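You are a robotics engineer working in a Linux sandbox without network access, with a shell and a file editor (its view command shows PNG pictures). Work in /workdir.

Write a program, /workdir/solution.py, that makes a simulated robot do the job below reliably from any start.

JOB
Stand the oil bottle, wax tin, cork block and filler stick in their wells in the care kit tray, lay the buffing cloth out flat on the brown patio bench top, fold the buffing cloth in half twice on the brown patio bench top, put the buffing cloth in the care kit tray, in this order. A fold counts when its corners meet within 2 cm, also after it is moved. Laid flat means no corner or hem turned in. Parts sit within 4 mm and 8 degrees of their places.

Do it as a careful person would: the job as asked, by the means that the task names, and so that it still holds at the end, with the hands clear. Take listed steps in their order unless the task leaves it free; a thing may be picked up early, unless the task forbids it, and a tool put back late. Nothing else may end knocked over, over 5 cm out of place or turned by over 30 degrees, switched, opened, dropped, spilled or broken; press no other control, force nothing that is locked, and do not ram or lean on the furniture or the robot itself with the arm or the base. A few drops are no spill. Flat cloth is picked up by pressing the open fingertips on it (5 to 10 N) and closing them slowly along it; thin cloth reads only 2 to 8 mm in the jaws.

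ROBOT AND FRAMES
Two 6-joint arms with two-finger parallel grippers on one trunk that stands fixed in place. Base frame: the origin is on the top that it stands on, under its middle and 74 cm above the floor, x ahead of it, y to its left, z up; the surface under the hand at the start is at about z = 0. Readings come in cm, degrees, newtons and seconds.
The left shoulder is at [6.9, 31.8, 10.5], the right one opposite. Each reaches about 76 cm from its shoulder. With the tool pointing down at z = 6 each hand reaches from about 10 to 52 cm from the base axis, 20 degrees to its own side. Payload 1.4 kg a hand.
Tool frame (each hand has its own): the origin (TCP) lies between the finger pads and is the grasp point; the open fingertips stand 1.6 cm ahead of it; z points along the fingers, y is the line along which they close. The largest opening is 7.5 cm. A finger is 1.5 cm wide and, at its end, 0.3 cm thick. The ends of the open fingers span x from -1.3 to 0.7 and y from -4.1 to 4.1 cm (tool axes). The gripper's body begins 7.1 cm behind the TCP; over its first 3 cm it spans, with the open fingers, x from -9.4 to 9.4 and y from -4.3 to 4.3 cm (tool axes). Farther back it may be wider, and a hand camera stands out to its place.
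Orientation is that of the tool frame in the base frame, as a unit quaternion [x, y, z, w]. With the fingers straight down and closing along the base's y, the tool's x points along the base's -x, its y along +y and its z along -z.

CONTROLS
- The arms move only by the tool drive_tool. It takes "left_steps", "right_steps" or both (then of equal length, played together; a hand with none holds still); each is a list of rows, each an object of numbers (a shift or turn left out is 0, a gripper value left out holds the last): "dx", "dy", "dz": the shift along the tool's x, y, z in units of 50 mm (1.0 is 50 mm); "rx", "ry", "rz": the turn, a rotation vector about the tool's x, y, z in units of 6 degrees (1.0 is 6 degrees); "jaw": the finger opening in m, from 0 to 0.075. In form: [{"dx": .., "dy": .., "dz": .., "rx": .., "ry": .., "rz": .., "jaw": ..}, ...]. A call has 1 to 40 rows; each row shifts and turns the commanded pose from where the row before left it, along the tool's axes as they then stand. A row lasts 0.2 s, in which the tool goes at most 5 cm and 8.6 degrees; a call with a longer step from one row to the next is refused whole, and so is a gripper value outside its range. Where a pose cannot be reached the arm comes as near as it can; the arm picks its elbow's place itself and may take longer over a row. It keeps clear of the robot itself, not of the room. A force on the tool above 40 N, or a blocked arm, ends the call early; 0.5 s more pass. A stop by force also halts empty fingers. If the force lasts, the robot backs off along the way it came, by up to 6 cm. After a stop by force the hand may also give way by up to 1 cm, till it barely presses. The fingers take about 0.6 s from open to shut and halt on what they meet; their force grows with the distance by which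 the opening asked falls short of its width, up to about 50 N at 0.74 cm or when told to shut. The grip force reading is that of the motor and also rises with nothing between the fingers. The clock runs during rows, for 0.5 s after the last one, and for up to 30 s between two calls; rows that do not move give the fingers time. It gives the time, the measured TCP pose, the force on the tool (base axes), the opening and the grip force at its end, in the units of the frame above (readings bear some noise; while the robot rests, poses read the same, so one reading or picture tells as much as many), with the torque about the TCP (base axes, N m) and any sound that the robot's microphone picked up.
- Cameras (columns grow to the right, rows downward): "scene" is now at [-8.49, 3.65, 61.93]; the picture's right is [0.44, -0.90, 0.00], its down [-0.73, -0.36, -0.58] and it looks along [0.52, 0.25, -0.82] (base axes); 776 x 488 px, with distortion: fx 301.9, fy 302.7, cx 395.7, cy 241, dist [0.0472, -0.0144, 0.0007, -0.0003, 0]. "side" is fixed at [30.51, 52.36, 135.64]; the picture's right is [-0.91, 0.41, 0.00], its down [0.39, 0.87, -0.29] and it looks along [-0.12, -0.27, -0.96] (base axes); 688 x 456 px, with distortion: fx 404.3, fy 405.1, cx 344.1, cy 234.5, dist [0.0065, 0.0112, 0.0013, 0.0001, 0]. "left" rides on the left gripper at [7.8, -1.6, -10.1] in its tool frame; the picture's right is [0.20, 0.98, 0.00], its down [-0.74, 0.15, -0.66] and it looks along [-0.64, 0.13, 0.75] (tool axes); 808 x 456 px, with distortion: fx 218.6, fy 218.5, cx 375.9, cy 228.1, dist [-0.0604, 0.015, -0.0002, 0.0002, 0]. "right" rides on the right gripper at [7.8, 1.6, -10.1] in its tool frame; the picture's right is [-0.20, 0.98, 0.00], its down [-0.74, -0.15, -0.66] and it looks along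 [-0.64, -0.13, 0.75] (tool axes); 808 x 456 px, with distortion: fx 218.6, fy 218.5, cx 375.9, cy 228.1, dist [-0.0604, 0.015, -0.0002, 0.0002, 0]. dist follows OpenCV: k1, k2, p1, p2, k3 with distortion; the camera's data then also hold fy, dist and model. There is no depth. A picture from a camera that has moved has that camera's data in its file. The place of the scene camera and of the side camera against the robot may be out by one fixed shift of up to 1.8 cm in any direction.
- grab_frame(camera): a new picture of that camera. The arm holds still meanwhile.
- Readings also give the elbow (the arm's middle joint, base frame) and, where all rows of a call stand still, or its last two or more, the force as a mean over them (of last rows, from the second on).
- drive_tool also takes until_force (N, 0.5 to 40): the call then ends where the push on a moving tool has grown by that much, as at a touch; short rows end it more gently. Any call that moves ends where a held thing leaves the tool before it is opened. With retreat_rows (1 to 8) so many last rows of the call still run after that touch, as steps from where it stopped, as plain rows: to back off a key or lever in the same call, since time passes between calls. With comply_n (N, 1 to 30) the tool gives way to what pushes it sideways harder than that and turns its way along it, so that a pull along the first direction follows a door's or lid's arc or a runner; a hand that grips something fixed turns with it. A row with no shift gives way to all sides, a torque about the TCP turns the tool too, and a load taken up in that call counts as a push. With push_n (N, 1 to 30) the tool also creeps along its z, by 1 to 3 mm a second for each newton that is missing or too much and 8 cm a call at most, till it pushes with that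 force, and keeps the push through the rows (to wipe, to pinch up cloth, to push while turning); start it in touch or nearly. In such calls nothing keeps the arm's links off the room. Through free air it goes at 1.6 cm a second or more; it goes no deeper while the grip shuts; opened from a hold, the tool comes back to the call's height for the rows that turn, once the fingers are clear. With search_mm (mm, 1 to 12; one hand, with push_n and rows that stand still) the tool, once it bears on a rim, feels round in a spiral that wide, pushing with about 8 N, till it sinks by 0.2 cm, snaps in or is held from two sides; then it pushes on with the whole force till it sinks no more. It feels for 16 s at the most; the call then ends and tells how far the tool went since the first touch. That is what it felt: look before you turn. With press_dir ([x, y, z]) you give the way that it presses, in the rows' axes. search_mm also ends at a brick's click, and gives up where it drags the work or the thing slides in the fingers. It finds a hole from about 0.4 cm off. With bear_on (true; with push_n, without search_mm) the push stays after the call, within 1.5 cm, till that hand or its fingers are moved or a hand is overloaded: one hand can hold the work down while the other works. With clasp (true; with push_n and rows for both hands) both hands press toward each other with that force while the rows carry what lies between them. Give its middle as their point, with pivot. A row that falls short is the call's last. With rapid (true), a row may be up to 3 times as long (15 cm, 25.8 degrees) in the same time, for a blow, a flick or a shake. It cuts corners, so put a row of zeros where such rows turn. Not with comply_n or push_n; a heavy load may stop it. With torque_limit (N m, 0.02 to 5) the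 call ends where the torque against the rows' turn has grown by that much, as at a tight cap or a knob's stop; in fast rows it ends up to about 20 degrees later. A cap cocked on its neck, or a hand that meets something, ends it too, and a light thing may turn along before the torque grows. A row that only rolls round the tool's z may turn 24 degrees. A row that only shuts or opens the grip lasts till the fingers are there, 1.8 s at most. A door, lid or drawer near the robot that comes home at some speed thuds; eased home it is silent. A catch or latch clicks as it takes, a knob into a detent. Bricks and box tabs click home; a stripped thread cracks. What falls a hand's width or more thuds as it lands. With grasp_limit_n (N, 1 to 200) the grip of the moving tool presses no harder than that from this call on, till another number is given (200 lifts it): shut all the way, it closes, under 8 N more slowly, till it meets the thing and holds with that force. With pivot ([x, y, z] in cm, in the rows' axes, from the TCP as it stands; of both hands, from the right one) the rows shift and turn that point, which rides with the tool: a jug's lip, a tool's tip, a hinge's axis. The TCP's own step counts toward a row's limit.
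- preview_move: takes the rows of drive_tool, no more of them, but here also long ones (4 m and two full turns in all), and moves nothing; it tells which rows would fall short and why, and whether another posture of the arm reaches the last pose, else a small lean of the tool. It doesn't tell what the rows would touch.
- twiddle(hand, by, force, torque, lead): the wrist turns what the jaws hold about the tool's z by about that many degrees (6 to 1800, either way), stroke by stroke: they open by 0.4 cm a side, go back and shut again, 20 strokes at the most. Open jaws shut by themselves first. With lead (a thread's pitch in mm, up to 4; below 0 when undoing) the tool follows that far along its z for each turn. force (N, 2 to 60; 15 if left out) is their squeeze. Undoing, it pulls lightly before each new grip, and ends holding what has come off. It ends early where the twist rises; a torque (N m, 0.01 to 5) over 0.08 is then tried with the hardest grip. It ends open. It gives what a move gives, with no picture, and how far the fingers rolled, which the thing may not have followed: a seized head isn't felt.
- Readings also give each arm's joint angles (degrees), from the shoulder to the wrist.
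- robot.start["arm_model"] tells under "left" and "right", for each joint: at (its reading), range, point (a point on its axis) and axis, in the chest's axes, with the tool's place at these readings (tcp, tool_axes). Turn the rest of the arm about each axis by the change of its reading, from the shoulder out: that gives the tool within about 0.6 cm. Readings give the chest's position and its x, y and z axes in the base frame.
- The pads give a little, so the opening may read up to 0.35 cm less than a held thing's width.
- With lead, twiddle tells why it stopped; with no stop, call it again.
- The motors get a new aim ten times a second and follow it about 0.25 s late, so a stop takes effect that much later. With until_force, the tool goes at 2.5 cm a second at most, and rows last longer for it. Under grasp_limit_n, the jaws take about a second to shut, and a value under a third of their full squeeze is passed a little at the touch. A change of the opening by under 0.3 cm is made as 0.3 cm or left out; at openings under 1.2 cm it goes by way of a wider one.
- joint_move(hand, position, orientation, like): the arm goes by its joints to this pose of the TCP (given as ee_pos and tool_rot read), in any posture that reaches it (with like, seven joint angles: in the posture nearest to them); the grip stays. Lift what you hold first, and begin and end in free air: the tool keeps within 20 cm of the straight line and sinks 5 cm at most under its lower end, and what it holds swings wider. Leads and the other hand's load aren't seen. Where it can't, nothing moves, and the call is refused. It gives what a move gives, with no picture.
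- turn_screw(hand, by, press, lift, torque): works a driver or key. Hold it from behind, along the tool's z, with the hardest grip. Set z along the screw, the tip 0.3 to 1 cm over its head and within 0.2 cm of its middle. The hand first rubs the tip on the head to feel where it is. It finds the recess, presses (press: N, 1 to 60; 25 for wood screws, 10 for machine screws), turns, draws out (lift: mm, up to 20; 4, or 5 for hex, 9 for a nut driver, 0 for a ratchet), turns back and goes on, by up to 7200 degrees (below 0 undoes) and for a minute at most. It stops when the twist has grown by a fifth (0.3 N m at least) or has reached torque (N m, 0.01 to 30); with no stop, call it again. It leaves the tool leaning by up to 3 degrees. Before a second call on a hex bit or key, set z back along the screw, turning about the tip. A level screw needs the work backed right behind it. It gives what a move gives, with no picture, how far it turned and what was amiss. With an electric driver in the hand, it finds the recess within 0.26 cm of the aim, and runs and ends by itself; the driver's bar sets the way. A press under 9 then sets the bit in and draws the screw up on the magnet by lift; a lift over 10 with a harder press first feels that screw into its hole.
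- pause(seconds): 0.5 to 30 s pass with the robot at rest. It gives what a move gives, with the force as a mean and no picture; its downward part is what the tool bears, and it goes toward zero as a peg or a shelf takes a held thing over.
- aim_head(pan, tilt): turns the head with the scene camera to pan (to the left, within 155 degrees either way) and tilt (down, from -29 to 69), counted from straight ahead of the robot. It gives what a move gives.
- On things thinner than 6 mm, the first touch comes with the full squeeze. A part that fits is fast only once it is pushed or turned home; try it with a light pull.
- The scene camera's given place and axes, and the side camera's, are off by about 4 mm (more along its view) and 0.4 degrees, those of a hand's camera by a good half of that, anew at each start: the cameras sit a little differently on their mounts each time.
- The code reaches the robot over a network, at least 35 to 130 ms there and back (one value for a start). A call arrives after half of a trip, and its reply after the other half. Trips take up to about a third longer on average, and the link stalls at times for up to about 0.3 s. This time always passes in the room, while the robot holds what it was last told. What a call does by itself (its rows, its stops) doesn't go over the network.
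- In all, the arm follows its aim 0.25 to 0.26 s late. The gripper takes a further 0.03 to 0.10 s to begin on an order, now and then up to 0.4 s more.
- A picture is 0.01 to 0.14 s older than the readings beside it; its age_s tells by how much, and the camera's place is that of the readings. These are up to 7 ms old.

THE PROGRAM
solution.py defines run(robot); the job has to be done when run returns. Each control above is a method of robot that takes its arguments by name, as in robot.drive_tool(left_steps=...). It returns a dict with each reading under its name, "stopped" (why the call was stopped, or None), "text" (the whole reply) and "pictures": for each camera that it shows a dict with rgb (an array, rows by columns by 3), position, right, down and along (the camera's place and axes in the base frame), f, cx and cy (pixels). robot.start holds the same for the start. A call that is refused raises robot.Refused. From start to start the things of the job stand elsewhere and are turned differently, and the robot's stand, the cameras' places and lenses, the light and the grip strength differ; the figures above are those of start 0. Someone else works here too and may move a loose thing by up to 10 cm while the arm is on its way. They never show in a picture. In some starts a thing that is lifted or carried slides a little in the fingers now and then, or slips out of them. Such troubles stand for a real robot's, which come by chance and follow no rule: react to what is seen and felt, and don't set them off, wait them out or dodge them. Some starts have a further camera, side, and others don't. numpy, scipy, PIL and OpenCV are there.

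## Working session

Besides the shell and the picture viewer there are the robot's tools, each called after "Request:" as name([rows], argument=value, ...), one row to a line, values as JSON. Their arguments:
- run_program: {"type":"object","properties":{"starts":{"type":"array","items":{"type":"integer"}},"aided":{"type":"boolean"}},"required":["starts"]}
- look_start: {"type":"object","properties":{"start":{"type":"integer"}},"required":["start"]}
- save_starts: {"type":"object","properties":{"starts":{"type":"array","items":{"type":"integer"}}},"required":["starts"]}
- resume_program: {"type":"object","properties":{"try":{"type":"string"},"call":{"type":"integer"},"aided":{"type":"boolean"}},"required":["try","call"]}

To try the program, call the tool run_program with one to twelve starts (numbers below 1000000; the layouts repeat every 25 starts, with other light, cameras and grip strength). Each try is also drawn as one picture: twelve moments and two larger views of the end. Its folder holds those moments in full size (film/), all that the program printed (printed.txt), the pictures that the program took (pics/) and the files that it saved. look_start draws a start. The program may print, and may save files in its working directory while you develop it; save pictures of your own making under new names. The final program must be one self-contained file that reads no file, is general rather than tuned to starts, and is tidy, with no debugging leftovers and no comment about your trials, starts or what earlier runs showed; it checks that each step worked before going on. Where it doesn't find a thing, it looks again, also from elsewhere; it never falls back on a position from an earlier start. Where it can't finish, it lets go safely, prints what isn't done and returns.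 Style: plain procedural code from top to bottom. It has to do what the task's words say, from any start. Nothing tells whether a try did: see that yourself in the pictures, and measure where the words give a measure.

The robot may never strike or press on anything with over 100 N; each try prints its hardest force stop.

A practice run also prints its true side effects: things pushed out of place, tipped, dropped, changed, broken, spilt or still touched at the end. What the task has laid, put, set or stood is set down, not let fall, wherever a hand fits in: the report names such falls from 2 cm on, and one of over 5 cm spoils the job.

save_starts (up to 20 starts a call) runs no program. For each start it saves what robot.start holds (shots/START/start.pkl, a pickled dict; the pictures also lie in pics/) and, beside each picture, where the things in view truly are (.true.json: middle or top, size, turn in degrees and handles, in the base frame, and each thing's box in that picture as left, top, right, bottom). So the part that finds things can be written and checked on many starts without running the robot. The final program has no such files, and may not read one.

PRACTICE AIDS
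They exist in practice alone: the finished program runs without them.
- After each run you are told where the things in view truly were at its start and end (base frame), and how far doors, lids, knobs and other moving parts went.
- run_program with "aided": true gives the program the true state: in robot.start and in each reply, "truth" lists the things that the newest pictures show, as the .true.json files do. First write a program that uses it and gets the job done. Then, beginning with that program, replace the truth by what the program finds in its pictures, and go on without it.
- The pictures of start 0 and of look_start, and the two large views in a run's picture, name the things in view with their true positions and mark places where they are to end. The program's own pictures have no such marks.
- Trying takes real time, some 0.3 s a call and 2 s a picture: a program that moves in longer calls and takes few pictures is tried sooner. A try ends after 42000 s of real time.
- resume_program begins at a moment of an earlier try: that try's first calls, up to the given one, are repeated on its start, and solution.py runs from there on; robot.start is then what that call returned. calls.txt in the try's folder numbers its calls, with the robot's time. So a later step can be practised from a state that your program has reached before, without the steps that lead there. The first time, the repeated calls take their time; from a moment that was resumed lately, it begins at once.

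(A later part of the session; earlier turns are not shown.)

```bash
cd /workdir; cat dev/src/70_cloth.py dev/src/72_pinch.py
```

```text
# --------------------------------------------------------------------------- seeing the cloth


def yellowness(view):
    """Near 1 on the cloth, near 0 on wood and on white."""
    r, g, b = cv2.split(smooth(view, 0.7))
    return np.clip(((g - b) / (g + b + 12) - 0.2) / 0.24, 0, 1) * np.clip((g / (r + 3) - 0.56) / 0.08, 0, 1)


def cloth_hue(view):
    """Like yellowness, but for close views, in which the cloth turns pale where it is seen at a slant."""
    r, g, b = cv2.split(smooth(view, 0.7))
    hue, sure = (g - b) / (np.abs(r - b) + 6), yellowness(view) > 0.9
    return np.clip(1 + (hue - (np.median(hue[sure]) if sure.any() else 0.7)) / 0.24, 0, 1) * (g - b > 0.14 * (g + b))


def cloth_shape(job, view, z=0.2, cell=0.2):
    """The largest yellow patch, the tin aside, mapped on the level z, or None. Its outline runs anticlockwise."""
    tin = PARTS[1]
    hide_part(view, tin, seat_pose(job, tin))
    ground = grid_points((-25, 75), (-75, 100), cell, z)
    mask = sample(yellowness(view) * ~view.hidden, project(view, ground)) > 0.5
    mask = cv2.morphologyEx(mask.astype(np.uint8), cv2.MORPH_OPEN, np.ones((3, 3)))
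    mask = cv2.morphologyEx(mask, cv2.MORPH_CLOSE, np.ones((5, 5)))
    contour = max(cv2.findContours(mask, cv2.RETR_EXTERNAL, cv2.CHAIN_APPROX_NONE)[0], key=cv2.contourArea, default=None)
    if contour is None or cv2.contourArea(contour) * cell ** 2 < 40:
        return None
    mask = cv2.drawContours(np.zeros_like(mask), [contour], 0, 1, -1)
    points = ground[mask > 0][:, :2]
    return SimpleNamespace(outline=ground[contour[:, 0, 1], contour[:, 0, 0], :2], points=points, middle=points.mean(0),
                           cover=len(points) * (cell / CLOTH_SIDE) ** 2, cell=cell, origin=ground[0, 0, :2], level=z,
                           depth=cv2.distanceTransform(mask, cv2.DIST_L2, 5) * cell)


def depth_in(shape, points):
    """How far points lie inside the shape's outline."""
    return sample(shape.depth, ((points - shape.origin) / shape.cell)[..., ::-1])


def see_cloth(job):
    """Get the arms out of the way and look for the cloth: on the bench first, then to the sides."""
    park(job)
    shape = cloth_shape(job, look_towards(job, (36, -18)))
    if shape and shape.middle[1] < 25:
        return shape
    travel(job, {"left": rest_pose(job, "left", 0)})
    for place in ((10, 60), (30, 40), (30, -45)):
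        shape = cloth_shape(job, look_towards(job, place))
        if shape:
            return shape
    raise Trouble("the cloth isn't in sight")


def bench_edge(job):
    """The x at which the reddish bench top ends ahead of the robot."""
    park(job)
    view, ground = look_towards(job, (36, -18)), grid_points((45, 75), (-36, -6), 0.25)
    r, g, _ = cv2.split(smooth(view, 1.0))
    redness = np.median(sample(np.log((r + 3) / (g + 3)), project(view, ground)), axis=1)
    return ground[4 + np.argmax(redness[:-8] - redness[8:]), 0, 0]


def hem_pixels(view, yellow, points, normals, reach):
    """Which of these points of an outline have the cloth's edge within reach along their normals, and the edge's pixels."""
    pixels = project(view, points[:, None] + np.linspace(-reach, reach, 41)[:, None] * normals[:, None])
    inside = sample(yellow, pixels) > 0.5
    found = visible(view, pixels).all(1) & inside[:, :2].all(1) & ~inside[:, -2:].any(1)
    return found, project(view, points + ((inside.mean(1) - 0.5) * 2 * reach)[:, None] * normals)[found]


def aim_by_cloth(job, hand, shape):
    """Correct where the fingertips are reckoned to be, by the cloth's outline in the hand's picture."""
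    job.errors[hand][6:9] -= job.aim[hand]
    job.aim[hand] = np.zeros(3)
    view, tip = look(job, hand), tip_of(tool(job, hand))
    reckoned, yellow, change = view.pose, cloth_hue(view), np.zeros(6)
    along = np.roll(shape.outline, -4, 0) - np.roll(shape.outline, 4, 0)
    normals = np.c_[along[:, 1], -along[:, 0], np.zeros(len(along))] / (np.linalg.norm(along, axis=1)[:, None] + 1e-9)
    points = np.c_[shape.outline, np.full(len(along), shape.level)]
    near = np.flatnonzero(np.linalg.norm(points - tip, axis=1) < 27)[::4]
    for reach in (2.4, 1.4, 1.0):
        found, pixels = hem_pixels(view, yellow, points[near], normals[near], reach)
        if found.sum() < 8:
            return
        seen, facing = points[near[found]], normals[near[found]]

        def misfit(change):
            view.pose = nudge(reckoned, change)
            off = ((on_plane(view, pixels, shape.level) - seen) * facing).sum(1)
            return np.r_[off / (0.15 + np.linalg.norm(seen - tip, axis=1) / 70), change / (0.5, 0.5, 0.2, 0.3, 0.3, 0.5)]

        change = least_squares(misfit, change, loss="soft_l1", max_nfev=15).x
        view.pose = nudge(reckoned, change)
    job.aim[hand] = at_height(compose(view.pose, compose(invert(reckoned), (tip, np.eye(3))))[0] - tip, 0)
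    job.errors[hand][6:9] += job.aim[hand]
    job.trace("aim", hand, job.aim[hand], change[2:], found.sum(), round(np.median(np.abs(misfit(change))), 1))


def cloth_reach(job, hand, line):
    """How far the cloth reaches to the left and to the right of a line through the fingertips, by the hand's camera."""
    view, frame = look(job, hand), (at_height(tip_of(tool(job, hand)), 0.2), rot_z(line))
    band, yellow = grid_points((0, 4), (8, 23), 0.1) * (1 if hand == "left" else -1, 1, 1), cloth_hue(view)
    inside = [sample(yellow, project(view, place_points(frame, band * (1, side, 1)))) > 0.5 for side in (1, -1)]
    return [8 + 0.1 * np.median(np.cumprod(rows | np.roll(rows, -6, 1) & (np.arange(rows.shape[1]) < 140), 1).sum(1)) for rows in inside]


def sharp_corners(outline, most=125):
    """Indices of the points where an outline turns a corner of at most so many degrees."""
    ahead, behind = np.roll(outline, -18, 0) - outline, np.roll(outline, 18, 0) - outline
    angles = np.degrees(np.arctan2(ahead[:, 0] * behind[:, 1] - ahead[:, 1] * behind[:, 0], (ahead * behind).sum(1))) % 360
    angles += np.arange(len(angles)) * 1e-6
    least = np.min([np.roll(angles, shift) for shift in range(-15, 16)], axis=0)
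    return np.flatnonzero((angles == least) & (angles < most))


def stretches(outline, corners, first, way):
    """Stretches of an outline from one of its corners, one way round: where each ends, how far it bows, and if at a corner."""
    order = (first + way * np.arange(len(outline) // 2)) % len(outline)
    points = outline[order] - outline[first]
    lengths = np.linalg.norm(points, axis=1) + 1e-9
    inward = way * np.tril(points[:, None, 0] * points[:, 1] - points[:, None, 1] * points[:, 0]) / lengths[:, None]
    bows = np.maximum(-inward, inward / 2).max(1)
    ends = {*np.flatnonzero(np.isin(order, corners)), *(np.argmax(lengths > length) for length in (21, 24.5, 28, 31.5))}
    return [(outline[order[end]], bows[end], order[end] in corners) for end in ends if 19 < lengths[end] < CLOTH_SIDE + 3]


def four_sides(shape):
    """The quadrilateral that fits a shape: its corners, anticlockwise from the far left, the sides that follow them,
    and how much cloth is missing at each corner."""
    centre, size, angle = cv2.minAreaRect(shape.outline.astype(np.float32))
    corners = cv2.boxPoints((centre, size, angle)).astype(float)
    turn = wrap(angle, 90)
    corners = corners[np.argsort([(heading(corner - centre) - turn) % 360 for corner in corners])]
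    for band in (4.0, 2.0, 1.2):
        lines = []
        for a, b in zip(corners, np.roll(corners, -1, 0)):
            along, out = (shape.outline - a) @ unit(b - a) / norm(b - a), (shape.outline - a) @ direction(heading(b - a) - 90)
            points = shape.outline[(np.abs(along - 0.5) < 0.42) & (np.abs(out) < band)]
            dx, dy, x, y = cv2.fitLine(np.r_[points, [a, b]].astype(np.float32), cv2.DIST_L1, 0, 0.01, 0.01).ravel()
            lines.append((-dy, dx, dy * x - dx * y))
        crossings = np.cross(np.roll(lines, 1, 0), lines)
        corners = crossings[:, :2] / crossings[:, 2:]
    gaps = np.linalg.norm(shape.points - corners[:, None], axis=-1).min(1)
    return SimpleNamespace(corners=corners, sides=np.linalg.norm(np.roll(corners, -1, 0) - corners, axis=1), gaps=gaps)
# --------------------------------------------------------------------------- pinching the cloth


def pinch_pose(job, hand, point, yaw, room=1.2):
    """The most upright clear pose with level fingertips on a point and the tool turned to a heading, or None."""
    level = float(ground_level(job, at_height(point, 0)))
    for pitch in sorted(range(-36, 41, 4), key=lambda pitch: abs(pitch - 1)):
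        poses = [tip_pose(at_height(point, level + z), attitude(yaw, pitch)) for z in (0, 4)]
        if all(joints_for(job, hand, pose, 6) is not None for pose in poses) and clearance(job, hand, poses, 5).min() > room:
            return poses[0]
    return None


def pinch_near(job, hand, shape, target, yaw, margin, skews):
    """The cost and pose of the best pinch near a point of the outline, with both fingertips well on the cloth.

    skews gives the cost of each turn of the tool away from the heading yaw.
    """
    points = shape.points[np.linalg.norm(shape.points - target, axis=1) < 8]
    options = []
    for skew, cost in skews.items():
        across = direction(yaw + skew + 90) * PINCH_OPENING / 2
        fits = np.min([depth_in(shape, points + side * across) for side in (-1, 0, 1)], axis=0) > margin
        if fits.any():
            point = points[np.argmin(np.linalg.norm(points - target, axis=1) + 100 * ~fits)]
            pose = pinch_pose(job, hand, point, yaw + skew)
            if pose:
                failures = sum(norm(point - spot) < 2.5 for spot in job.failed_spots)
                options.append((cost + norm(point - target) + 5 * (1 + pose[1][2, 2]) + 4 * failures, pose))
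    return min(options, key=lambda option: option[0], default=(math.inf, None))


def yaw_of(pose):
    return wrap(heading(pose[1][:, 1]) - 90)


def press(job, spots, forces, heights=(1.2, 0.7, 0.3, 0.1), shares=(0.2, 0.5, 0.8, 1)):
    """Bring the fingertips down at these poses and bear down with growing shares of these forces."""
    follow(job, {hand: [must_reach(job, hand, above(pose, z)) for z in (*heights, *[0.1] * len(shares))] for hand, pose in spots.items()},
           forces={hand: np.r_[np.zeros(len(heights)), shares] * forces[hand] for hand in spots})


def shut_along(job, spots, forces, opening, pressed=True, squeeze=200):
    """Close the pressed fingertips slowly to an opening; should a call be stopped, press again and go on."""
    for _ in range(8):
        try:
            if not pressed:
                press(job, spots, forces, (), (0.6, 1))
            steps = 1 + int(max(width(job, hand) - opening for hand in spots) / 0.45)
            return set_jaws(job, {hand: np.linspace(width(job, hand), opening, steps + 1)[1:] if opening else [0] * 3
                                  for hand in spots}, grasp_limit_n=squeeze)
        except Trouble:
            pressed = False


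def pinch(job, spots, forces, gathered=1.3, squeeze=200):
    """Press the open fingertips on the cloth at these poses and close them along it, easing off for the last squeeze."""
    press(job, spots, forces)
    shut_along(job, spots, forces, gathered)
    shut_along(job, spots, dict.fromkeys(spots, 4.0), 0, False, squeeze)


def holds_cloth(job, hand):
    return 0.185 < width(job, hand) < 3


def check_grips(job):
    if not all(holds_cloth(job, hand) for hand in HANDS):
        raise Trouble("the cloth has slipped from the fingers")


def let_go(job, hands, opening=PINCH_OPENING, rise=6.0):
    """Open the fingers and lift them off the cloth."""
    set_jaws(job, {hand: [opening] for hand in hands})
    carry(job, {hand: [tip_of(tool(job, hand)) + rise * UP] for hand in hands}, step=2)


def stroke(job, spots, shifts, jaws=None, force=3.0, rise=6.0):
    """Press the fingertips lightly on the cloth at these poses and slide them along the bench."""
    paths = {}
    for hand, pose in spots.items():
        poses = [pose] + [nearest_pose(job, hand, tip_of(pose) + at_height(share * shifts[hand], 0.1), pose[1], job.q[hand])
                          for share in np.linspace(0.2, 1, 5)]
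        last = np.argmin(np.r_[clearance(job, hand, poses[1:], PINCH_OPENING + 0.5), 0] > 0.9)
        paths[hand] = [must_reach(job, hand, poses[min(k, last)]) for k in range(1, 6)]
    follow(job, paths, jaws, dict.fromkeys(paths, [force] * 5))
    carry(job, {hand: [tip_of(tool(job, hand)) + rise * UP] for hand in spots}, step=2)


def hover(job, shape, spots, opening):
    """Take the hands over poses on the cloth, and let their cameras correct their aim by its shape, if that is given."""
    travel(job, {hand: above(pose, 4) for hand, pose in spots.items()}, dict.fromkeys(spots, opening))
    if shape:
        note(job, job.robot.pause(seconds=0.5))
        for hand in spots:
            aim_by_cloth(job, hand, shape)


def take(job, shape, spots, aim=True):
    """Pinch the cloth at these poses; a hand that comes up empty tries again a little further in."""
    job.failed_spots += [tip_of(pose)[:2] for pose in spots.values()]
    hover(job, shape if aim else None, spots, PINCH_OPENING)
    for attempt in range(1, 4):
        come_to(job, {hand: above(pose, 1.6) for hand, pose in spots.items()})
        pinch(job, spots, dict.fromkeys(spots, 7.0))
        spots = {hand: (pose[0] + at_height(0.6 * unit(shape.middle - tip_of(pose)[:2]), 0), pose[1])
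                 for hand, pose in spots.items() if not holds_cloth(job, hand)}
        if not spots:
            return
        let_go(job, spots, PINCH_OPENING + 0.4 * attempt, 3.5)
    raise Trouble("the fingers don't get hold of the cloth")


def landing_pose(job, hand, point, yaw):
    """A clear pose with level fingertips on a point, turned from this heading by as little as the arm needs."""
    for turn in sorted(range(-112, 113, 8), key=abs):
        pose = pinch_pose(job, hand, point, yaw + turn, 1.5)
        if pose:
            return pose
    raise Trouble(f"the {hand} hand can't get down at {np.round(point, 1)}")


def lay_start(landing, way, height, swing=0.0):
    """Where the fingertips wait before they lay the cloth along a way that ends at the landing pose."""
    return tip_of(landing) + at_height(swing * unit(way) - way, height + swing / 4)


def draw_down(job, landings, way, height, swing=0.0, profile=SWOOP):
    """Draw the hanging cloth down along the bench; a swing back first makes its lower edge land further behind."""
    shares, levels = np.array(profile)
    curve = np.c_[np.outer(shares - 1, way), np.maximum(levels * height, 1.5)]
    lengths = np.r_[0, np.cumsum(np.linalg.norm(np.diff(curve, axis=0), axis=1))]
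    marks = np.r_[np.arange(0 if swing else 2, lengths[-1] - 4, 3.9), lengths[-1] - np.array([3.5, 1.6, 0.5, 0])]
    offsets = [at_height(share * swing * unit(way) - way, height + swing / 4) for share in (0.62, 0.24) if swing]
    offsets += list(np.array([np.interp(marks, lengths, values) for values in curve.T]).T)
    paths = {}
    for hand, landing in landings.items():
        start, paths[hand] = tool(job, hand), [job.q[hand]]
        for offset, share in zip(offsets, np.clip((np.arange(len(offsets)) - 1) / (len(offsets) - 4), 0, 1)):
            pose = nearest_pose(job, hand, tip_of(landing) + offset, blend(start, landing, share)[1], paths[hand][-1])
            paths[hand].append(must_reach(job, hand, pose))
    follow(job, {hand: path[1:] for hand, path in paths.items()})


def put_cloth_down(job):
    """After a mishap, lower what the hands may still hold, beside the tray or where they are, and get them clear."""
    for _ in range(4):
        tips = {hand: tip_of(tool(job, hand)) for hand in HANDS}
        high = {hand: tip for hand, tip in tips.items() if width(job, hand) < 3 and tip[2] > 6}
        try:
            if high:
                middle = np.mean(list(high.values()), axis=0)
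                shift = at_height((36, -20) if len(high) == 2 or "right" in high else (30, left_lane(job) - 8), middle[2]) - middle
                shift *= middle[1] < 40
                carry(job, {hand: [tip + shift, at_height(tip + shift, 4)] for hand, tip in high.items()},
                      {hand: attitude(bearing(hand, tip + shift), 20) for hand, tip in high.items()})
            low = [hand for hand in HANDS if width(job, hand) < 3 or tip_of(tool(job, hand))[2] < 3]
            return let_go(job, low) if low else None
        except Trouble:
            pass
    set_jaws(job, {hand: [PINCH_OPENING] for hand in HANDS})
```

```bash
cd /workdir; cat dev/src/74_flatten.py
```

```text
# --------------------------------------------------------------------------- laying the cloth out


def left_lane(job):
    """The y along which the left hand works beside the tray."""
    return min(place_points(job.tray, box_corners((-16.5, 16.5), (-12.8, 12.8), (0,)))[:, 1].min() - 6, -3.0)


def hem_place(job, hand, outward, apart):
    """Where a hand ends up that lays the cloth outward, as far as the left arm reaches, or inward."""
    lane = left_lane(job)
    far = ARM_BASE["left"][0] + math.sqrt(56.5 ** 2 - min(45.0, ARM_BASE["left"][1] - lane) ** 2)
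    return np.array([far if outward else 21.5, lane - apart * (hand == "right")])


def round_base(hand, radius, angle, z):
    return at_height(ARM_BASE[hand][:2] + radius * direction(angle), z)


def draw_out(job, shape):
    """Lift the cloth by an outlying tip and draw it out along the bench; gives the way that its tail points."""
    options = []
    for tip, hand in itertools.product(shape.outline[sharp_corners(shape.outline, 150)], HANDS):
        yaw = bearing(hand, tip) + wrap(heading(tip - shape.middle) - bearing(hand, tip), 180)
        cost, pose = pinch_near(job, hand, shape, tip, yaw, 1.6, {skew: abs(skew) / 30 for skew in range(-75, 76, 25)})
        options.append((cost - norm(tip - shape.middle) + 4 * (hand == "left"), hand, pose))
    _, hand, pose = min(options, key=lambda option: option[0], default=(0, None, None))
    if not pose:
        raise Trouble("the cloth is out of reach")
    take(job, shape, {hand: pose}, aim=False)
    head = np.array((20, -22) if hand == "left" else (24, -36))
    way, landing = head - (53, left_lane(job) - 1), landing_pose(job, hand, head, bearing(hand, head))
    start, finish = bearing(hand, pose[0]), lay_start(landing, way, 47)
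    carry(job, {hand: [at_height(tip_of(pose), 20), round_base(hand, 29, start, 55)]}, {hand: attitude(start, 20)}, 3.5)
    arc = [easy_pose(job, hand, round_base(hand, 28, angle, 56), pitch=60) for angle in np.linspace(start, bearing(hand, finish), 4)[1:]]
    follow(job, joint_paths(job, {hand: arc}))
    carry(job, {hand: [finish]}, {hand: landing[1]})
    note(job, job.robot.pause(seconds=2))
    draw_down(job, {hand: landing}, way, 47)
    let_go(job, [hand])
    return -unit(way)


def skew_costs(job, hand, outward):
    """The drawback of each turn of the jaws against the hem: askew they hold badly, and one that the arm
    can't keep till the end twists the corner."""
    skews = np.arange(-105 if hand == "left" else -45, 106, 15)
    kept = np.array([skew for skew in skews if pinch_pose(job, hand, hem_place(job, hand, outward, 31), skew, 1.5)] + [360])
    return {skew: 1.2 * abs(math.sin(math.radians(2 * skew))) + abs(skew) / 150 + np.abs(kept - skew).min() / 14 for skew in skews}


def plan_lay(job, shape, ends, skews):
    """How the left and the right hand take the cloth at two points of its outline and which way they lay it, or None."""
    yaw = wrap(heading(ends[0] - ends[1]) - 90)
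    outward = (shape.middle - ends[0]) @ direction(yaw) < 0
    if abs(yaw) > 120:
        return None
    costs, poses = zip(*(pinch_near(job, hand, shape, end, yaw, 1.2, skews[hand, outward]) for hand, end in zip(HANDS, ends)))
    if not all(poses) or any(arm_gap(job, {hand: must_reach(job, hand, raised(job, hand, pose, height))
                                           for hand, pose in zip(HANDS, poses)}) < 3 for height in (0, 13)):
        return None
    return SimpleNamespace(cost=sum(costs) + (not outward), spots=dict(zip(HANDS, poses)), yaw=yaw, outward=outward, ends=ends)


def choose_hold(job, shape, trail):
    """The plan to lift the cloth by a corner that has trailed, and as much of a hem beside it as lies open; or None."""
    edge, holds, best = shape.outline, [], (-math.inf, None)
    corners = sharp_corners(edge, 135)
    skews = {key: skew_costs(job, *key) for key in itertools.product(HANDS, (True, False))}
    for first, way in itertools.product(corners, (1, -1)):
        lag = (edge[corners] @ trail).max() - edge[first] @ trail
        for end, bow, at_corner in stretches(edge, corners, first, way):
            length = norm(end - edge[first])
            merit = min(length, CLOTH_SIDE) - 1.2 * max(0, lag - 2) - 2.5 * max(0, bow - 0.9 - 0.04 * length) + 5 * (at_corner and length > 31)
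            holds += [(merit + 4 * (length < 31), (edge[first], end)), (merit, (end, edge[first]))]
    for merit, ends in sorted(holds, key=lambda hold: -hold[0]):
        plan = plan_lay(job, shape, ends, skews) if merit - 6 > max(best[0], -5) else None
        if plan and merit - plan.cost > best[0]:
            best = merit - plan.cost, plan
    job.trace("hold", round(best[0], 1))
    return best[1]


def hands_apart(job):
    return norm(tip_of(tool(job, "left")) - tip_of(tool(job, "right")))


def stretch(job):
    """Draw the right hand away till the taut cloth holds it back; gives the distance between the hands."""
    tip, apart = tip_of(tool(job, "right")), hands_apart(job)
    for extra in np.arange(1.5, 1.25 * CLOTH_SIDE - apart, 1.5):
        carry(job, {"right": [tip - (0, extra, 0)]})
        if apart + extra - hands_apart(job) > 1.3:
            break
    return hands_apart(job)


def lay_out(job, shape, plan):
    """Lift the cloth with both hands, stretch it and draw it down on the bench; gives the way that its tail points."""
    def landings(apart):
        return {hand: landing_pose(job, hand, hem_place(job, hand, plan.outward, apart), yaw_of(plan.spots[hand]) - plan.yaw) for hand in HANDS}

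    take(job, shape, plan.spots)
    start, height, swing, profile = (24, 33, 11, SWOOP) if plan.outward else (job.edge + 1.5, 36.5, 0, DRAG)
    way = np.array([hem_place(job, "left", plan.outward, 0)[0] - start, 0])
    spots, routes = landings(max(hands_apart(job) - 1, 17)), {}
    carry(job, {hand: [at_height(tip_of(tool(job, hand)), 13)] for hand in HANDS})
    for hand in HANDS:
        first, last = tip_of(tool(job, hand)), lay_start(spots[hand], way, height, swing)
        routes[hand] = [at_height((first + last) / 2, 27), last]
    carry(job, routes, {hand: spots[hand][1] for hand in HANDS})
    spots = landings(stretch(job) - 0.3)
    job.trace("apart", round(hands_apart(job), 1), [(round(wrap(yaw_of(plan.spots[h]) - plan.yaw)), round(yaw_of(spots[h]))) for h in HANDS])
    check_grips(job)
    draw_down(job, spots, way, height, swing, profile)
    press(job, spots, dict.fromkeys(HANDS, 3.0), (0.8, 0.3))
    # The inner fingers stay put while the outer ones spread the corners.
    spread = {hand: spots[hand][1][:2, 1] * np.clip(spots[hand][1][:2, 1] @ (2 * np.sign(way[0]), side), -2.4, 2.4)
              for hand, side in zip(HANDS, (1.2, -2.4))}
    stroke(job, spots, spread, dict.fromkeys(HANDS, np.linspace(1.3, PINCH_OPENING + 0.5, 5)))
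    return -unit(way)


def smooth_out(job, shape, quad):
    """Stroke the cloth outward over each corner, which also lays a bent one down, while the other hand holds the opposite one."""
    for corners in (quad.corners[[1, 3]], quad.corners[[0, 2]]):
        ways = {hand: unit(corner - corners.mean(0)) for hand, corner in zip(HANDS, corners)}
        spots = {hand: landing_pose(job, hand, corner - 5.5 * ways[hand], bearing(hand, corner)) for hand, corner in zip(HANDS, corners)}
        hover(job, shape if corners[0, 0] < corners[1, 0] else None, spots, 1.3)
        for stroking, holding in (HANDS, HANDS[::-1]):
            press(job, spots, {stroking: 2.0, holding: 7.0})
            stroke(job, {stroking: spots[stroking]}, {stroking: 5.8 * ways[stroking]}, force=2.0, rise=2.5)
            glide(job, {stroking: [above(spots[stroking], 2.5)], holding: [above(spots[holding], 2.5)]})


def lay_flat(job):
    """Lift and lay the cloth, each time by corners that trailed the time before, till it is seen to lie flat.

    When that brings no gain, a hem or corner is tucked under: then the cloth is turned round, or turned over.
    """
    trail, smoothed, best, stalls = np.zeros(2), 0, 0.0, 0
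    for _ in range(30):
        try:
            shape = see_cloth(job)
            job.hook("flat", shape)
            best, stalls = (shape.cover, 0) if shape.cover > best + 0.03 else (best, stalls + 1)
            quad = four_sides(shape) if shape.cover > 0.87 else None
            if quad and (quad.sides.min() < 32 or abs(wrap(heading(quad.corners[0] - quad.corners[1]))) > 15):
                quad = None
            if quad and quad.gaps.max() < 1.0 and shape.cover > 0.92 and quad.sides.min() > 33.3:
                return shape
            if quad and smoothed < 2 and quad.gaps.max() < 4:
                smoothed += 1
                smooth_out(job, shape, quad)
                continue
            turn_over, smoothed = bool(quad) and quad.gaps.max() >= 1.0, 0
            if stalls >= 3 and 0.55 < shape.cover < 0.87 and best < 0.87:
                trail, best = np.zeros(2), 0.0
                job.trace("turn round")
                slide(job, shape.middle, np.array([37.0, -22.0]), -80, {"left": 9 * direction(130), "right": -9 * direction(130)}, 0, 5.0)
                continue
            plan = choose_hold(job, shape, np.array([1.0, 0.0]) if turn_over else trail) if shape.middle[1] < 25 else None
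            if plan:
                plan.outward &= not turn_over
                job.trace("lay", np.array(plan.ends).round().tolist(), round(plan.yaw), plan.outward, "OVER" * int(turn_over))
            trail = lay_out(job, shape, plan) if plan else draw_out(job, shape)
            job.failed_spots = []
        except Trouble as trouble:
            job.trace("TROUBLE", trouble)
            put_cloth_down(job)
    raise Trouble("the cloth doesn't come to lie flat")
```

```bash
cd /workdir; cat dev/src/76_fold.py dev/src/90_run.py
```

```text
# --------------------------------------------------------------------------- folding and stowing the cloth


def facing_side(shape, angle):
    """The middle of a four-sided shape's side that faces most nearly a heading, that of the side opposite, and
    the heading which the first one faces."""
    corners = four_sides(shape).corners
    middles = (corners + np.roll(corners, -1, 0)) / 2
    side = np.argmax([unit(middles[k] - middles[k - 2]) @ direction(angle) for k in range(4)])
    return middles[side], middles[side - 2], heading(middles[side] - middles[side - 2])


def centre_on(job, shape, spots, line):
    """Hover over poses on a line across the cloth; gives them shifted to where it reaches equally far on both sides."""
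    hover(job, shape, spots, RIDGE_OPENING)
    centred = {}
    for hand, (position, axes) in spots.items():
        left, right = cloth_reach(job, hand, line)
        across = at_height(direction(line + 90), 0)
        shift = (tip_of(tool(job, hand)) - tip_of(spots[hand])) @ across + (left - right) / 2
        job.trace("  centre", hand, round(left, 1), round(right, 1), round(shift, 1))
        centred[hand] = position + across * shift * (abs(shift) < 1.2 and abs(left + right - CLOTH_SIDE) < 2), axes
    return centred


def raise_ridge(job, spots, force, *grip):
    """Pinch up the cloth at these poses."""
    come_to(job, {hand: above(pose, 1.6) for hand, pose in spots.items()})
    pinch(job, spots, dict.fromkeys(spots, force), *grip)
    if not all(holds_cloth(job, hand) for hand in spots):
        raise Trouble("the fingers don't get hold of the cloth's middle")


def check_halves(job, spots, line):
    """Lift the pinched line a little; the cloth has to slope down from it equally far on both sides."""
    carry(job, {hand: [at_height(tip_of(pose), 7)] for hand, pose in spots.items()}, step=2)
    note(job, job.robot.pause(seconds=0.5))
    reach = np.array([cloth_reach(job, hand, line) for hand in HANDS])
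    job.trace("  tent", reach.round(1).tolist())
    job.hook("tent")
    if np.abs(reach[:, 0] - reach[:, 1]).max() > 1.9:
        raise Trouble("the cloth isn't held by its middle")


def drape(job, spots, line, lane, lean):
    """Lift the cloth by the line between two pinches till its halves hang together, and draw it down towards the robot."""
    check_halves(job, spots, line)
    first, apart = tip_of(spots["left"])[:2], norm((tip_of(spots["left"]) - tip_of(spots["right"]))[:2])

    def move(stops):
        routes = {hand: [] for hand in HANDS}
        for (point, z, share), hand in itertools.product(stops, HANDS):
            angle = line + share * (-89 - line)
            tip = at_height(point + (hand == "right") * (apart + 0.3 + 0.7 * share) * direction(angle), z)
            axes = rot(at_height(share * lean * direction(angle), 0)) @ rot_z(angle - line) @ spots[hand][1]
            routes[hand].append(nearest_pose(job, hand, tip, axes, job.q[hand]))
        follow(job, joint_paths(job, routes, 2), apart=-1.5)

    start = np.array([46.0, lane])
    move([(first + way * (start - first), z, share) for way, z, share in ((0, 11, 0.2), (0.1, 15, 0.5), (0.3, 19, 0.8), (1, 20, 1))])
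    check_grips(job)
    move([(np.array([job.edge + 1.5, lane]), 20, 1)])
    note(job, job.robot.pause(seconds=1))
    job.hook("hang")
    move([(np.array([x, lane]), z, 1) for x, z in ((job.edge + 1.5, 11), (job.edge - 4, 10), (job.edge - 21, 9), (29, 4.5))])
    set_jaws(job, dict.fromkeys(HANDS, [PINCH_OPENING]))
    carry(job, {hand: [tip_of(tool(job, hand)) + (0, side, 5), tip_of(tool(job, hand)) + (3, 4 * side, 9)]
                for hand, side in zip(HANDS, (1, -1))}, step=2)


def see_fold(job, length, excess=2.2, gap=2.5):
    """Look at the folded cloth, which has to be a rectangle of that length, without layers that stand out."""
    shape = see_cloth(job)
    job.hook("fold", shape)
    quad = four_sides(shape)
    off = np.sort(quad.sides) - (FOLDED_SIDE, FOLDED_SIDE, length, length)
    if off.min() < -3 or off.max() > excess or quad.gaps.max() > gap:
        raise Trouble("the fold has come out askew")
    return shape


def fold_once(job, shape):
    """Fold the flat cloth by the middles of its side hems; the fold ends up towards the robot."""
    left, right, angle = facing_side(shape, 90)
    line = angle - 180
    spots = {"left": pinch_pose(job, "left", left + 1.6 * direction(line), line),
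             "right": pinch_pose(job, "right", right - 1.6 * direction(line), angle)}
    if not all(spots.values()):
        slide(job, shape.middle, shape.middle - (0, 3), 0, {"right": 14 * direction(line)}, 7.5, 5.0)
        raise Trouble("the cloth is out of reach")
    spots = centre_on(job, shape, spots, line)
    # Bearing down draws the far-stretched left arm back a little.
    spots["left"] = nudge(spots["left"], (0.45, 0, 0, 0, 0, 0))
    raise_ridge(job, spots, 7.0)
    drape(job, spots, line, left_lane(job), 30)
    return see_fold(job, CLOTH_SIDE)


def slide(job, start, goal, turn, touches, opening, force):
    """Press fingertips on the cloth at these offsets from a point, and slide that to a goal with a turn.

    The hands draw apart a little on the way, which keeps the cloth taut.
    """
    def pose(hand, yaw, pitch, share, z=0.1):
        point = start + share * (goal - start) + rot_z(share * turn)[:2, :2] @ touches[hand] * (1 + 0.12 * share ** 0.7)
        axes = attitude(yaw + (share - 0.5) * turn)
        return nearest_pose(job, hand, at_height(point, z), rot(-pitch * rot_z(bearing(hand, point))[:, 1]) @ axes)

    def options(hand):
        for offset, pitch in itertools.product(range(-60, 61, 30), (0, 20)):
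            yaw = bearing(hand, tip_of(pose(hand, 0, 0, 0.5))) + offset
            poses = [pose(hand, yaw, pitch, share) for share in (0, 0.5, 1)]
            twist = max(abs(wrap(yaw_of(p) - yaw - share * turn)) for p, share in zip(poses, (-0.5, 0, 0.5)))
            merit = min(3, clearance(job, hand, poses, opening + 1).min()) - twist / 8 - pitch / 60 - abs(offset) / 600
            yield SimpleNamespace(hand=hand, merit=merit, stance=(hand, yaw, pitch), joints=[must_reach(job, hand, p) for p in poses])

    def merit(choice):
        return sum(option.merit for option in choice) + min(
            4, *(arm_gap(job, {**job.q, **{option.hand: option.joints[k] for option in choice}}) for k in range(3)))

    stances = {option.hand: option.stance for option in max(itertools.product(*map(options, touches)), key=merit)}
    shares = eased(max(3, norm(goal - start) + 0.22 * abs(turn)) / 1.5 + 1)
    travel(job, {hand: pose(*stance, 0, 3.5) for hand, stance in stances.items()}, dict.fromkeys(stances, opening))
    press(job, {hand: pose(*stance, 0) for hand, stance in stances.items()}, dict.fromkeys(stances, force))
    follow(job, {hand: [must_reach(job, hand, pose(*stance, share)) for share in shares] for hand, stance in stances.items()},
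           forces=dict.fromkeys(stances, [force] * len(shares)))
    carry(job, {hand: [tip_of(tool(job, hand)) + 6 * UP] for hand in stances}, step=2)


def fold_again(job, shape):
    """Turn the halved cloth till both hands can get at its middle, and fold it there.

    It takes wide jaws, pressed hard, to raise a ridge of both layers, and a light grip not to squeeze the inner one out.
    """
    fold, hems, angle = facing_side(shape, 180)
    for _ in range(3):
        if abs(wrap(angle - 115)) < 7:
            break
        slide(job, (fold + hems) / 2, np.array([37.0, -21.0]), 1.05 * wrap(115 - angle),
              {hand: 3 * direction(angle) + 12 * direction(angle + side) for hand, side in zip(HANDS, (-90, 90))}, 0, 5.0)
        shape = see_fold(job, CLOTH_SIDE)
        fold, hems, angle = facing_side(shape, 125)
    line = wrap(angle - 180)
    # Bearing down hard shifts the hands a little towards the robot.
    ahead = 0.25 * direction(line + 90)
    spots = {"left": tip_pose(at_height(fold + ahead + 1.1 * direction(line), 0), attitude(line, 30)),
             "right": tip_pose(at_height(hems + ahead - 2.4 * direction(line), 0), attitude(line, -12))}
    hover(job, shape, spots, WIDE_OPENING)
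    raise_ridge(job, spots, 20.0, 1.6, 8)
    job.hook("shut")
    drape(job, spots, line, -13.0, 40)
    return see_fold(job, FOLDED_SIDE, 2.1, 1.0)


def fold_cloth(job):
    """Lay the cloth flat and fold it twice; a fold that goes wrong is begun again from the flat cloth."""
    job.edge = bench_edge(job)
    for _ in range(5):
        shape = lay_flat(job)
        try:
            return fold_again(job, fold_once(job, shape))
        except Trouble as trouble:
            job.trace("TROUBLE", trouble)
            problem = trouble
            put_cloth_down(job)
    raise Trouble(problem)


def pinch_fold(job, hand, point, angle):
    """Pinch a fold that faces a heading: one finger stays put on the cloth while the other scoops the fold up."""
    def pose(opening, z=0.1):
        tip = point - (3.2 - opening / 2) * direction(angle)
        return nearest_pose(job, hand, at_height(tip, z + ground_level(job, at_height(tip, 0))), attitude(angle - 90))

    travel(job, {hand: pose(RIDGE_OPENING, 4)}, {hand: RIDGE_OPENING})
    come_to(job, {hand: pose(RIDGE_OPENING, 1.6)})
    press(job, {hand: pose(RIDGE_OPENING, 0)}, {hand: 7.0})
    for _ in range(6):
        openings = np.linspace(width(job, hand), 1.3, 2 + int(max(0, width(job, hand) - 1.3) / 0.45))[1:]
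        try:
            follow(job, {hand: [must_reach(job, hand, pose(opening)) for opening in openings]}, {hand: openings}, {hand: [7.0] * len(openings)})
            break
        except Trouble:
            pass
    shut_along(job, {hand: pose(0.6, 0)}, {hand: 5.0}, 0, False)
    if not holds_cloth(job, hand):
        raise Trouble("the fingers don't get hold of the folded cloth")


def stow(job, shape):
    """Turn the folded cloth's last fold towards the tray, and draw it by that fold over the wall into the bay."""
    angle, problem = 180.0, "it doesn't stay in the bay"
    for _ in range(8):
        try:
            if shape is None:
                park(job)
                view = look_towards(job, job.tray[0] - (0, 10, 0))
                view.hidden = cv2.dilate(yellowness(view), np.ones((7, 7))) > 0.5
                follow_tray(job, view)
                shape = cloth_shape(job, view, 1.0) or see_cloth(job)
                job.hook("stow", shape)
            bay = compose(job.tray, (at_height(BAY_CENTRE, 0), np.eye(3)))
            if np.all(np.abs(place_points(invert(bay), np.c_[shape.outline, np.zeros(len(shape.outline))])[:, :2]) < np.add(BAY_HALF, 0.3)):
                return
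            fold, hems, angle = facing_side(shape, angle)
            x, y, _ = place_points(invert(bay), at_height(fold, 0))
            wall, shape = -TRAY_HALF[1], None
            turn = wrap(heading(bay[1][:, 1]) - angle)
            if y < wall and (abs(turn) > 15 or abs(x) > 4 or y > wall - 2.5):
                slide(job, (fold + hems) / 2, place_points(bay, (0, wall - 13, 0))[:2], 1.12 * turn, {"right": np.zeros(2)}, 7.5, 6.0)
                angle += turn
                continue
            pinch_fold(job, "left", fold, angle)
            route = [(x, y - 2, 3.5)] + [(0, along, 7) for along in (wall - 1, wall + 8, 5) if along > y] + [(0, 8, 3)]
            carry(job, {"left": place_points(bay, route)}, {"left": bay[1] @ DOWN}, 2)
            let_go(job, ["left"], 3.5)
        except Trouble as trouble:
            job.trace("TROUBLE", trouble)
            problem, shape = trouble, None
            let_go(job, [hand for hand in HANDS if tip_of(tool(job, hand))[2] < 10] or ["left"], 3.5)
    raise Trouble(problem)
# --------------------------------------------------------------------------- the job


def run(robot):
    job = begin(robot)
    undone = [f"stand the {part.name} in its well" for part in PARTS] + ["lay out and fold the cloth", "put the cloth in the tray"]
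    try:
        rise_clear(job)
        calibrate(job)
        for part in PARTS:
            stand_in_well(job, part)
            undone.pop(0)
        shape = fold_cloth(job)
        undone.pop(0)
        stow(job, shape)
        undone.pop(0)
        park(job)
    except Trouble as trouble:
        print(f"Stopped: {trouble}. Not done: {'; '.join(undone)}.")
```

```bash
cd /workdir; cat dev/src/62_parts.py dev/src/64_stand.py
```

```text
# --------------------------------------------------------------------------- planning how to move a part


def seat_pose(job, part):
    return compose(job.tray, (at_height(part.seat, TRAY_FLOOR), np.eye(3)))


def is_seated(job, part):
    place = job.places[part.name]
    return norm(place[0] - seat_pose(job, part)[0]) < 0.6 and place[1][2, 2] > math.cos(math.radians(7))


def above(pose, height):
    return pose[0] + height * UP, pose[1]


def backed_off(pose, distance):
    return pose[0] - distance * pose[1][:, 2], pose[1]


def grip_pose(part, place, spin, pitch):
    """The tool's pose with the middle of the pads on a part's axis; spin and pitch are in the part's own frame."""
    axes = attitude(spin, pitch)
    pad, lowest = axes @ (-0.3, 0, max(0.7, 2.05 - part.size[-1])), (finger_corners(1, 0) @ axes.T)[:, 2].min()
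    return compose(place, (np.array([-pad[0], -pad[1], part.grip - lowest]), axes))


def way_out(part, pitch):
    """How far the open hand has to back off from a grip to be clear of the part."""
    cosine, sine = np.abs(direction(pitch))
    return (part.height - part.grip) * cosine + part.size[0] * sine + 2.0


def best_grip(job, hand, part, place, side, pitch, slack):
    """The cost and spin of the roomiest grip on a part at a place, of those that the arm can take and lift.

    side tells across which of a block's sides the jaws close, slack how much wider than the part they open.
    """
    askew = (0, 12, -12) if slack > RELEASE_SLACK else (0,)
    spins = [(spin, 0) for spin in range(0, 360, 12)] if len(part.size) == 1 else [
        (90 * side + turn + off, abs(off) / 2) for turn in (0, 180) for off in askew]
    opening, options = min(7.5, 2 * part.size[-1 - side] + slack), []
    for spin, cost in spins:
        pose = grip_pose(part, place, spin, pitch)
        poses = [pose, (pose[0] + at_height(direction(bearing(hand, pose[0])), 5), pose[1]),
                 *(backed_off(pose, share * way_out(part, pitch)) for share in (0.5, 1))]
        lowest = min(place_points(pose, finger_corners(way, opening))[:, 2].min() for way in (1, -1))
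        if lowest > ground_level(job, pose[0]) % TRAY_HEIGHT - 0.25 and all(joints_for(job, hand, pose, 5) is not None for pose in poses):
            room = clearance(job, hand, poses, opening).min()
            if room > 0.05:
                tilt, roll = math.degrees(math.acos(min(1.0, -pose[1][2, 2]))), joints_for(job, hand, pose)[5]
                options.append((cost + 4 / min(room + 0.6, 3) + (roll / 70) ** 2 + (tilt / 23) ** 2, spin))
    return min(options, default=(math.inf, None))


def plan_move(job, part, place, goals):
    """The easiest way for one hand to take a part from its place to one of these poses, or None."""
    plans = []
    pitches = range(-20, 45, 4) if place[1][2, 2] > 0.7 else [way * pitch for way in (1, -1) for pitch in range(42, 133, 6)]
    for hand, side, pitch in itertools.product(HANDS, range(len(part.size)), pitches):
        cost, spin = best_grip(job, hand, part, place, side, pitch, min(GRIP_SLACK, 2 * part.size[-1]))
        for goal in goals if spin is not None else ():
            goal_cost, goal_spin = best_grip(job, hand, part, goal, side, pitch, RELEASE_SLACK)
            if goal_spin is not None:
                tried = sum(old.hand == hand and abs(old.pitch - pitch) < 5 for old in job.failed_plans)
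                plans.append(SimpleNamespace(
                    cost=cost + goal_cost + side + 1.5 * tried, hand=hand, span=2 * part.size[-1 - side], place=place, spin=spin, pitch=pitch,
                    goal=goal, goal_axes=grip_pose(part, goal, goal_spin, pitch)[1], way_out=way_out(part, pitch)))
    return min(plans, key=lambda plan: plan.cost, default=None)


def free_spots(job):
    """Points of the bench with much room round them, near enough for both arms."""
    spots = grid_points((24, 38), (-21, 0), 3).reshape(-1, 3)
    room = np.min([distance_to(thing, spots) for thing in obstacles(job)], axis=0)
    return spots[np.argsort(np.linalg.norm(spots - ARM_BASE["left"], axis=1) - 4 * np.minimum(room, 9))[:2]]


def plan_part(job, part):
    """The next move for a part: into its well if that is easy, else to a handier place on the bench."""
    place = job.places.pop(part.name)
    plan = plan_move(job, part, place, [seat_pose(job, part)]) if place[1][2, 2] > 0.7 else None
    if not plan or plan.cost > 11.5:
        spots = free_spots(job)
        turns = (0,) if len(part.size) == 1 else (0, 45, -45)
        plan = (plan_move(job, part, place, [(spot, rot_z(bearing("left", spot) + turn)) for spot in spots for turn in turns]) or plan
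                or plan_move(job, part, place, [lying_pose(part, spots[0], yaw) for yaw in (30, 210)]))
    job.places[part.name] = place
    if not plan:
        raise Trouble("it is out of reach")
    return plan
# --------------------------------------------------------------------------- standing the parts in their wells


def lift(job, hand, height):
    carry(job, {hand: [tip_of(tool(job, hand)) + height * UP]}, step=1.5)


def refit(job, view, part, place, shift, tilt, turn):
    """A part's pose and its agreement with a picture, searched about a place on the ground."""
    middle = place_points(place, UP * part.height / 2)
    return fit_part(job, view, part, place, (middle, np.eye(3)), (shift, shift, min(shift, 0.4), tilt, tilt, turn))


def pick(job, part, plan):
    """Look at the part from just above it, grip it and lift it; gives its pose in the tool's frame.

    One that slides far down in the fingers could swing: the plan then is to put it back.
    """
    hand, opening = plan.hand, min(7.5, plan.span + min(GRIP_SLACK, 2 * part.size[-1]))
    hover = backed_off(grip_pose(part, plan.place, plan.spin, plan.pitch), plan.way_out)
    travel(job, {hand: backed_off(hover, 1)}, {hand: opening})
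    come_to(job, {hand: hover})
    view = look(job, hand)
    place, agreement = max((refit(job, view, part, plan.place, shift, 0.5, 3) for shift in (0.4, 0.8)), key=lambda fit: fit[1])
    job.trace("hover", round(agreement, 2), place[0] - plan.place[0])
    if agreement < 0.45:
        raise Trouble(f"the {part.name} isn't where it was")
    pose = grip_pose(part, place, plan.spin, plan.pitch)
    come_to(job, {hand: backed_off(pose, 2.0)})
    come_to(job, {hand: pose})
    set_jaws(job, {hand: [plan.span + 0.6, plan.span + 0.6, 0]}, grasp_limit_n=GRIP_FORCE)
    if abs(width(job, hand) - plan.span) > 0.7:
        raise Trouble(f"the fingers missed the {part.name}")
    grip = compose(invert(tool(job, hand)), (place[0], place[1] @ rot_z(wrap(plan.spin, 90) * (len(part.size) == 2))))
    grip[0][1] = 0
    del job.places[part.name]
    job.load[hand] = place_points(grip, part_hull(part))
    lift(job, hand, 4.5)
    held = see_held(job, hand, part, grip)
    if (held[0] - grip[0])[2] > 1.3 and place[1][2, 2] > 0.99:
        plan.goal, plan.goal_axes = place, pose[1]
    return held


def see_held(job, hand, part, grip):
    """The pose of a held part in the tool's frame: near to what it was, unless it has clearly slid or swung."""
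    view, frame = look(job, hand), tool(job, hand)
    pads = backed_off(frame, -0.5)[0], rot_z(heading(frame[1][:, 1]) - 90)
    colours, fits = bench_colours(job, view), []
    for drop, spread, doubt in ((0, (0.15, 0.1, 0.12, 0.6, 0.8, 1), 0), (0, (0.3, 0.18, 0.3, 1.2, 1.5, 1), 0.06),
                                (0, (0.2, 0.15, 0.9, 0.8, 1.5, 1), 0.1), (0, (0.2, 0.15, 0.2, 0.8, 12, 1), 0.18),
                                (part.height / 4, (0.3, 0.15, 0.7, 0.8, 3, 1), 0.12)):
        pose, agreement = fit_part(job, view, part, above(compose(frame, grip), -drop), pads, spread)
        fits.append((pose, agreement, agreement + likeness(job, view, colours, part, pose[0][None], pose[1], 1)[0] - doubt))
    pose, agreement, _ = max(fits, key=lambda fit: fit[2])
    job.trace("held", np.array([fit[2] for fit in fits]), place_points(invert(frame), pose[0]) - grip[0], rotvec(frame[1].T @ pose[1] @ grip[1].T))
    if agreement < 0.34 or width(job, hand) < part.size[-1]:
        raise Trouble(f"the {part.name} doesn't show between the fingers")
    grip = compose(invert(frame), pose)
    job.load[hand] = place_points(grip, part_hull(part))
    return grip


def see_seat(job, hand, part, grip):
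    """Where a held part's seat is by the hand's camera, in that arm's own reckoning."""
    view = look(job, hand)
    hide_part(view, part, compose(tool(job, hand), grip))
    for other in PARTS:
        if other.name in job.places:
            hide_part(view, other, job.places[other.name])
    believed = view.pose
    if not fit_to_tray(view, job.tray, (0.5, 0.7)):
        raise Trouble("the tray isn't where it was")
    return compose(believed, compose(invert(view.pose), seat_pose(job, part)))


def release(job, plan):
    """Open the fingers a little and back off from the part that they held."""
    hand, pose = plan.hand, tool(job, plan.hand)
    set_jaws(job, {hand: [plan.span + RELEASE_SLACK] * 3})
    job.load[hand] = np.zeros((0, 3))
    glide(job, {hand: [backed_off(pose, plan.way_out)]}, 1.0)


def tool_over(part, goal, grip, axes):
    """The tool's pose that puts a part, held with this grip, at a goal, with the tool as near to these axes as can be."""
    turn = heading(goal[1].T @ axes[:, 1]) - heading(grip[1][1])
    turn = turn if len(part.size) == 1 else 180 * round(turn / 180)
    return compose((goal[0], goal[1] @ rot_z(turn)), invert(grip))


def set_down(job, part, plan, grip):
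    """Put a held part down on the bench."""
    hand = plan.hand
    travel(job, {hand: above(tool_over(part, plan.goal, grip, plan.goal_axes), 5)})
    pose = tool_over(part, plan.goal, see_held(job, hand, part, grip), plan.goal_axes)
    come_to(job, {hand: above(pose, 1.5)})
    glide(job, {hand: [above(pose, -0.6)]}, 0.8)
    release(job, plan)
    job.places[part.name] = plan.goal


def lower(job, hand, pose):
    """Take a part down to its seat, circling a little if it bears on the rim; tells whether it got there."""
    def height():
        job.trace("down", tool(job, hand)[0] - pose[0])
        return (tool(job, hand)[0] - pose[0])[2]

    glide(job, {hand: [above(pose, 0.4)]}, 0.6)
    for radius in (0.2, 0.4):
        if height() > 1.1:
            ring = [at_height(radius * direction(angle), 0.3) for angle in range(0, 360, 45)] + [0.3 * UP]
            follow(job, {hand: [must_reach(job, hand, (pose[0] + offset, pose[1])) for offset in ring]})
    if height() < 1.35:
        glide(job, {hand: [above(pose, -0.4)]}, 0.6)
    return height() < 0.9


def insert(job, part, plan, grip):
    """Bring a held part over its well, line the two up by the hand's camera and lower it in."""
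    hand, lip = plan.hand, RACK_TOP - TRAY_FLOOR
    for short, high in ((12, 6), (16, 8), (8, 8), (14, 8)):
        # The grip is checked short of the well, whose rim could be taken for the part's foot.
        position, axes = above(tool_over(part, plan.goal, grip, plan.goal_axes), high)
        travel(job, {hand: within_reach(job, hand, (position - at_height(short * direction(bearing(hand, position)), 0), axes))})
        grip = see_held(job, hand, part, grip)
        travel(job, {hand: above(tool_over(part, plan.goal, grip, plan.goal_axes), 5)})
        for height in (lip + 1.6, lip + 0.7, lip + 0.5, None):
            seat = see_seat(job, hand, part, grip)
            pose = tool_over(part, seat, grip, plan.goal_axes)
            off = place_points(invert(seat), compose(tool(job, hand), grip)[0])
            job.trace("off", off, rotvec(seat[1].T @ tool(job, hand)[1] @ grip[1]))
            if height is None or (norm(off[:2]) < 0.16 and off[2] < lip + 1.0):
                break
            come_to(job, {hand: above(pose, height)})
        if lower(job, hand, pose):
            release(job, plan)
            job.places[part.name] = seat_pose(job, part)
            return
        lift(job, hand, 6)
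    raise Trouble(f"the {part.name} doesn't go into its well")


def follow_tray(job, view):
    """Keep track of the tray, should it have been moved."""
    for part in PARTS:
        if part.name in job.places:
            hide_part(view, part, job.places[part.name])
    seen_from = view.pose
    match = fit_to_tray(view, job.tray, (0.5, 0.5), (6, 4, 3, 2))
    view.pose = seen_from
    tray = tray_in_view(match, job.tray) if match else spot_tray(view)
    view.hidden[:] = False
    if not tray:
        raise Trouble("the tray isn't in sight")
    job.trace("tray", tray[0] - job.tray[0])
    for part in PARTS:
        if part.name in job.places and is_seated(job, part):
            job.places[part.name] = compose(tray, compose(invert(job.tray), job.places[part.name]))
    job.tray = tray


def find_part(job, view, part):
    """A part's pose in a picture: where it was last known, else in its well, else anywhere; or None."""
    for guess in filter(None, (job.places.get(part.name), seat_pose(job, part))):
        place, agreement = refit(job, view, part, guess, 0.15, 0.5, 2)
        score = likeness(job, view, bench_colours(job, view), part, place[0][None], place[1], 1)[0]
        job.trace("known", part.name, round(agreement, 2), round(score, 2))
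        if agreement > 0.5 and score > 0.25:
            return place
    return spot_part(job, view, part) or (spot_part(job, view, part, lying=True) if len(part.size) == 1 else None)


def survey(job, needed):
    """Look where the tray and the parts are now; if the needed one doesn't show, look from elsewhere."""
    park(job)
    view = look_towards(job, (42, 10))
    follow_tray(job, view)
    places = {part.name: find_part(job, view, part) for part in PARTS}
    for target in ((35, -25), (35, 35)):
        places[needed.name] = places[needed.name] or find_part(job, look_towards(job, target), needed)
    job.places = {name: place for name, place in places.items() if place}
    if needed.name not in job.places:
        raise Trouble(f"the {needed.name} isn't in sight")


def let_go_safely(job, plan):
    """After a mishap, put down what the hand still holds on a free spot, and get the hand clear."""
    hand = plan.hand
    if len(job.load[hand]) and width(job, hand) > 1:
        lift(job, hand, 7)
        spot = free_spots(job)[0]
        axes = rot_z(bearing(hand, spot) - bearing(hand, tool(job, hand)[0])) @ tool(job, hand)[1]
        load = job.load[hand] @ axes.T
        pose = spot - at_height(load.mean(0), load[:, 2].min()), axes
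        travel(job, {hand: within_reach(job, hand, above(pose, 5))})
        carry(job, {hand: [tip_of(above(pose, -0.6))]}, {hand: axes}, 0.8)
    job.load[hand] = np.zeros((0, 3))
    set_jaws(job, {hand: [max(width(job, hand), min(7.5, plan.span + RELEASE_SLACK))] * 3})
    carry(job, {hand: [tip_of(backed_off(tool(job, hand), plan.way_out))]}, step=1.5)


def stand_in_well(job, part):
    """Move a part till it is seen to stand in its well."""
    plan, problem, job.failed_plans = None, "it keeps coming out", []
    for _ in range(12):
        try:
            if plan:
                job.failed_plans.append(plan)
                let_go_safely(job, plan)
            plan = None
            survey(job, part)
            if is_seated(job, part):
                return
            plan = plan_part(job, part)
            job.trace("plan", part.name, plan.goal[0], plan.hand, round(plan.cost, 1), plan.pitch, plan.spin, plan.span, plan.place[0], plan.place[1][:, 2])
            grip = pick(job, part, plan)
            (insert if norm(plan.goal[0] - seat_pose(job, part)[0]) < 1 else set_down)(job, part, plan, grip)
            plan = None
        except Trouble as trouble:
            job.trace("TROUBLE", trouble)
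            problem = trouble
    raise Trouble(f"the {part.name} isn't in its well: {problem}")
```

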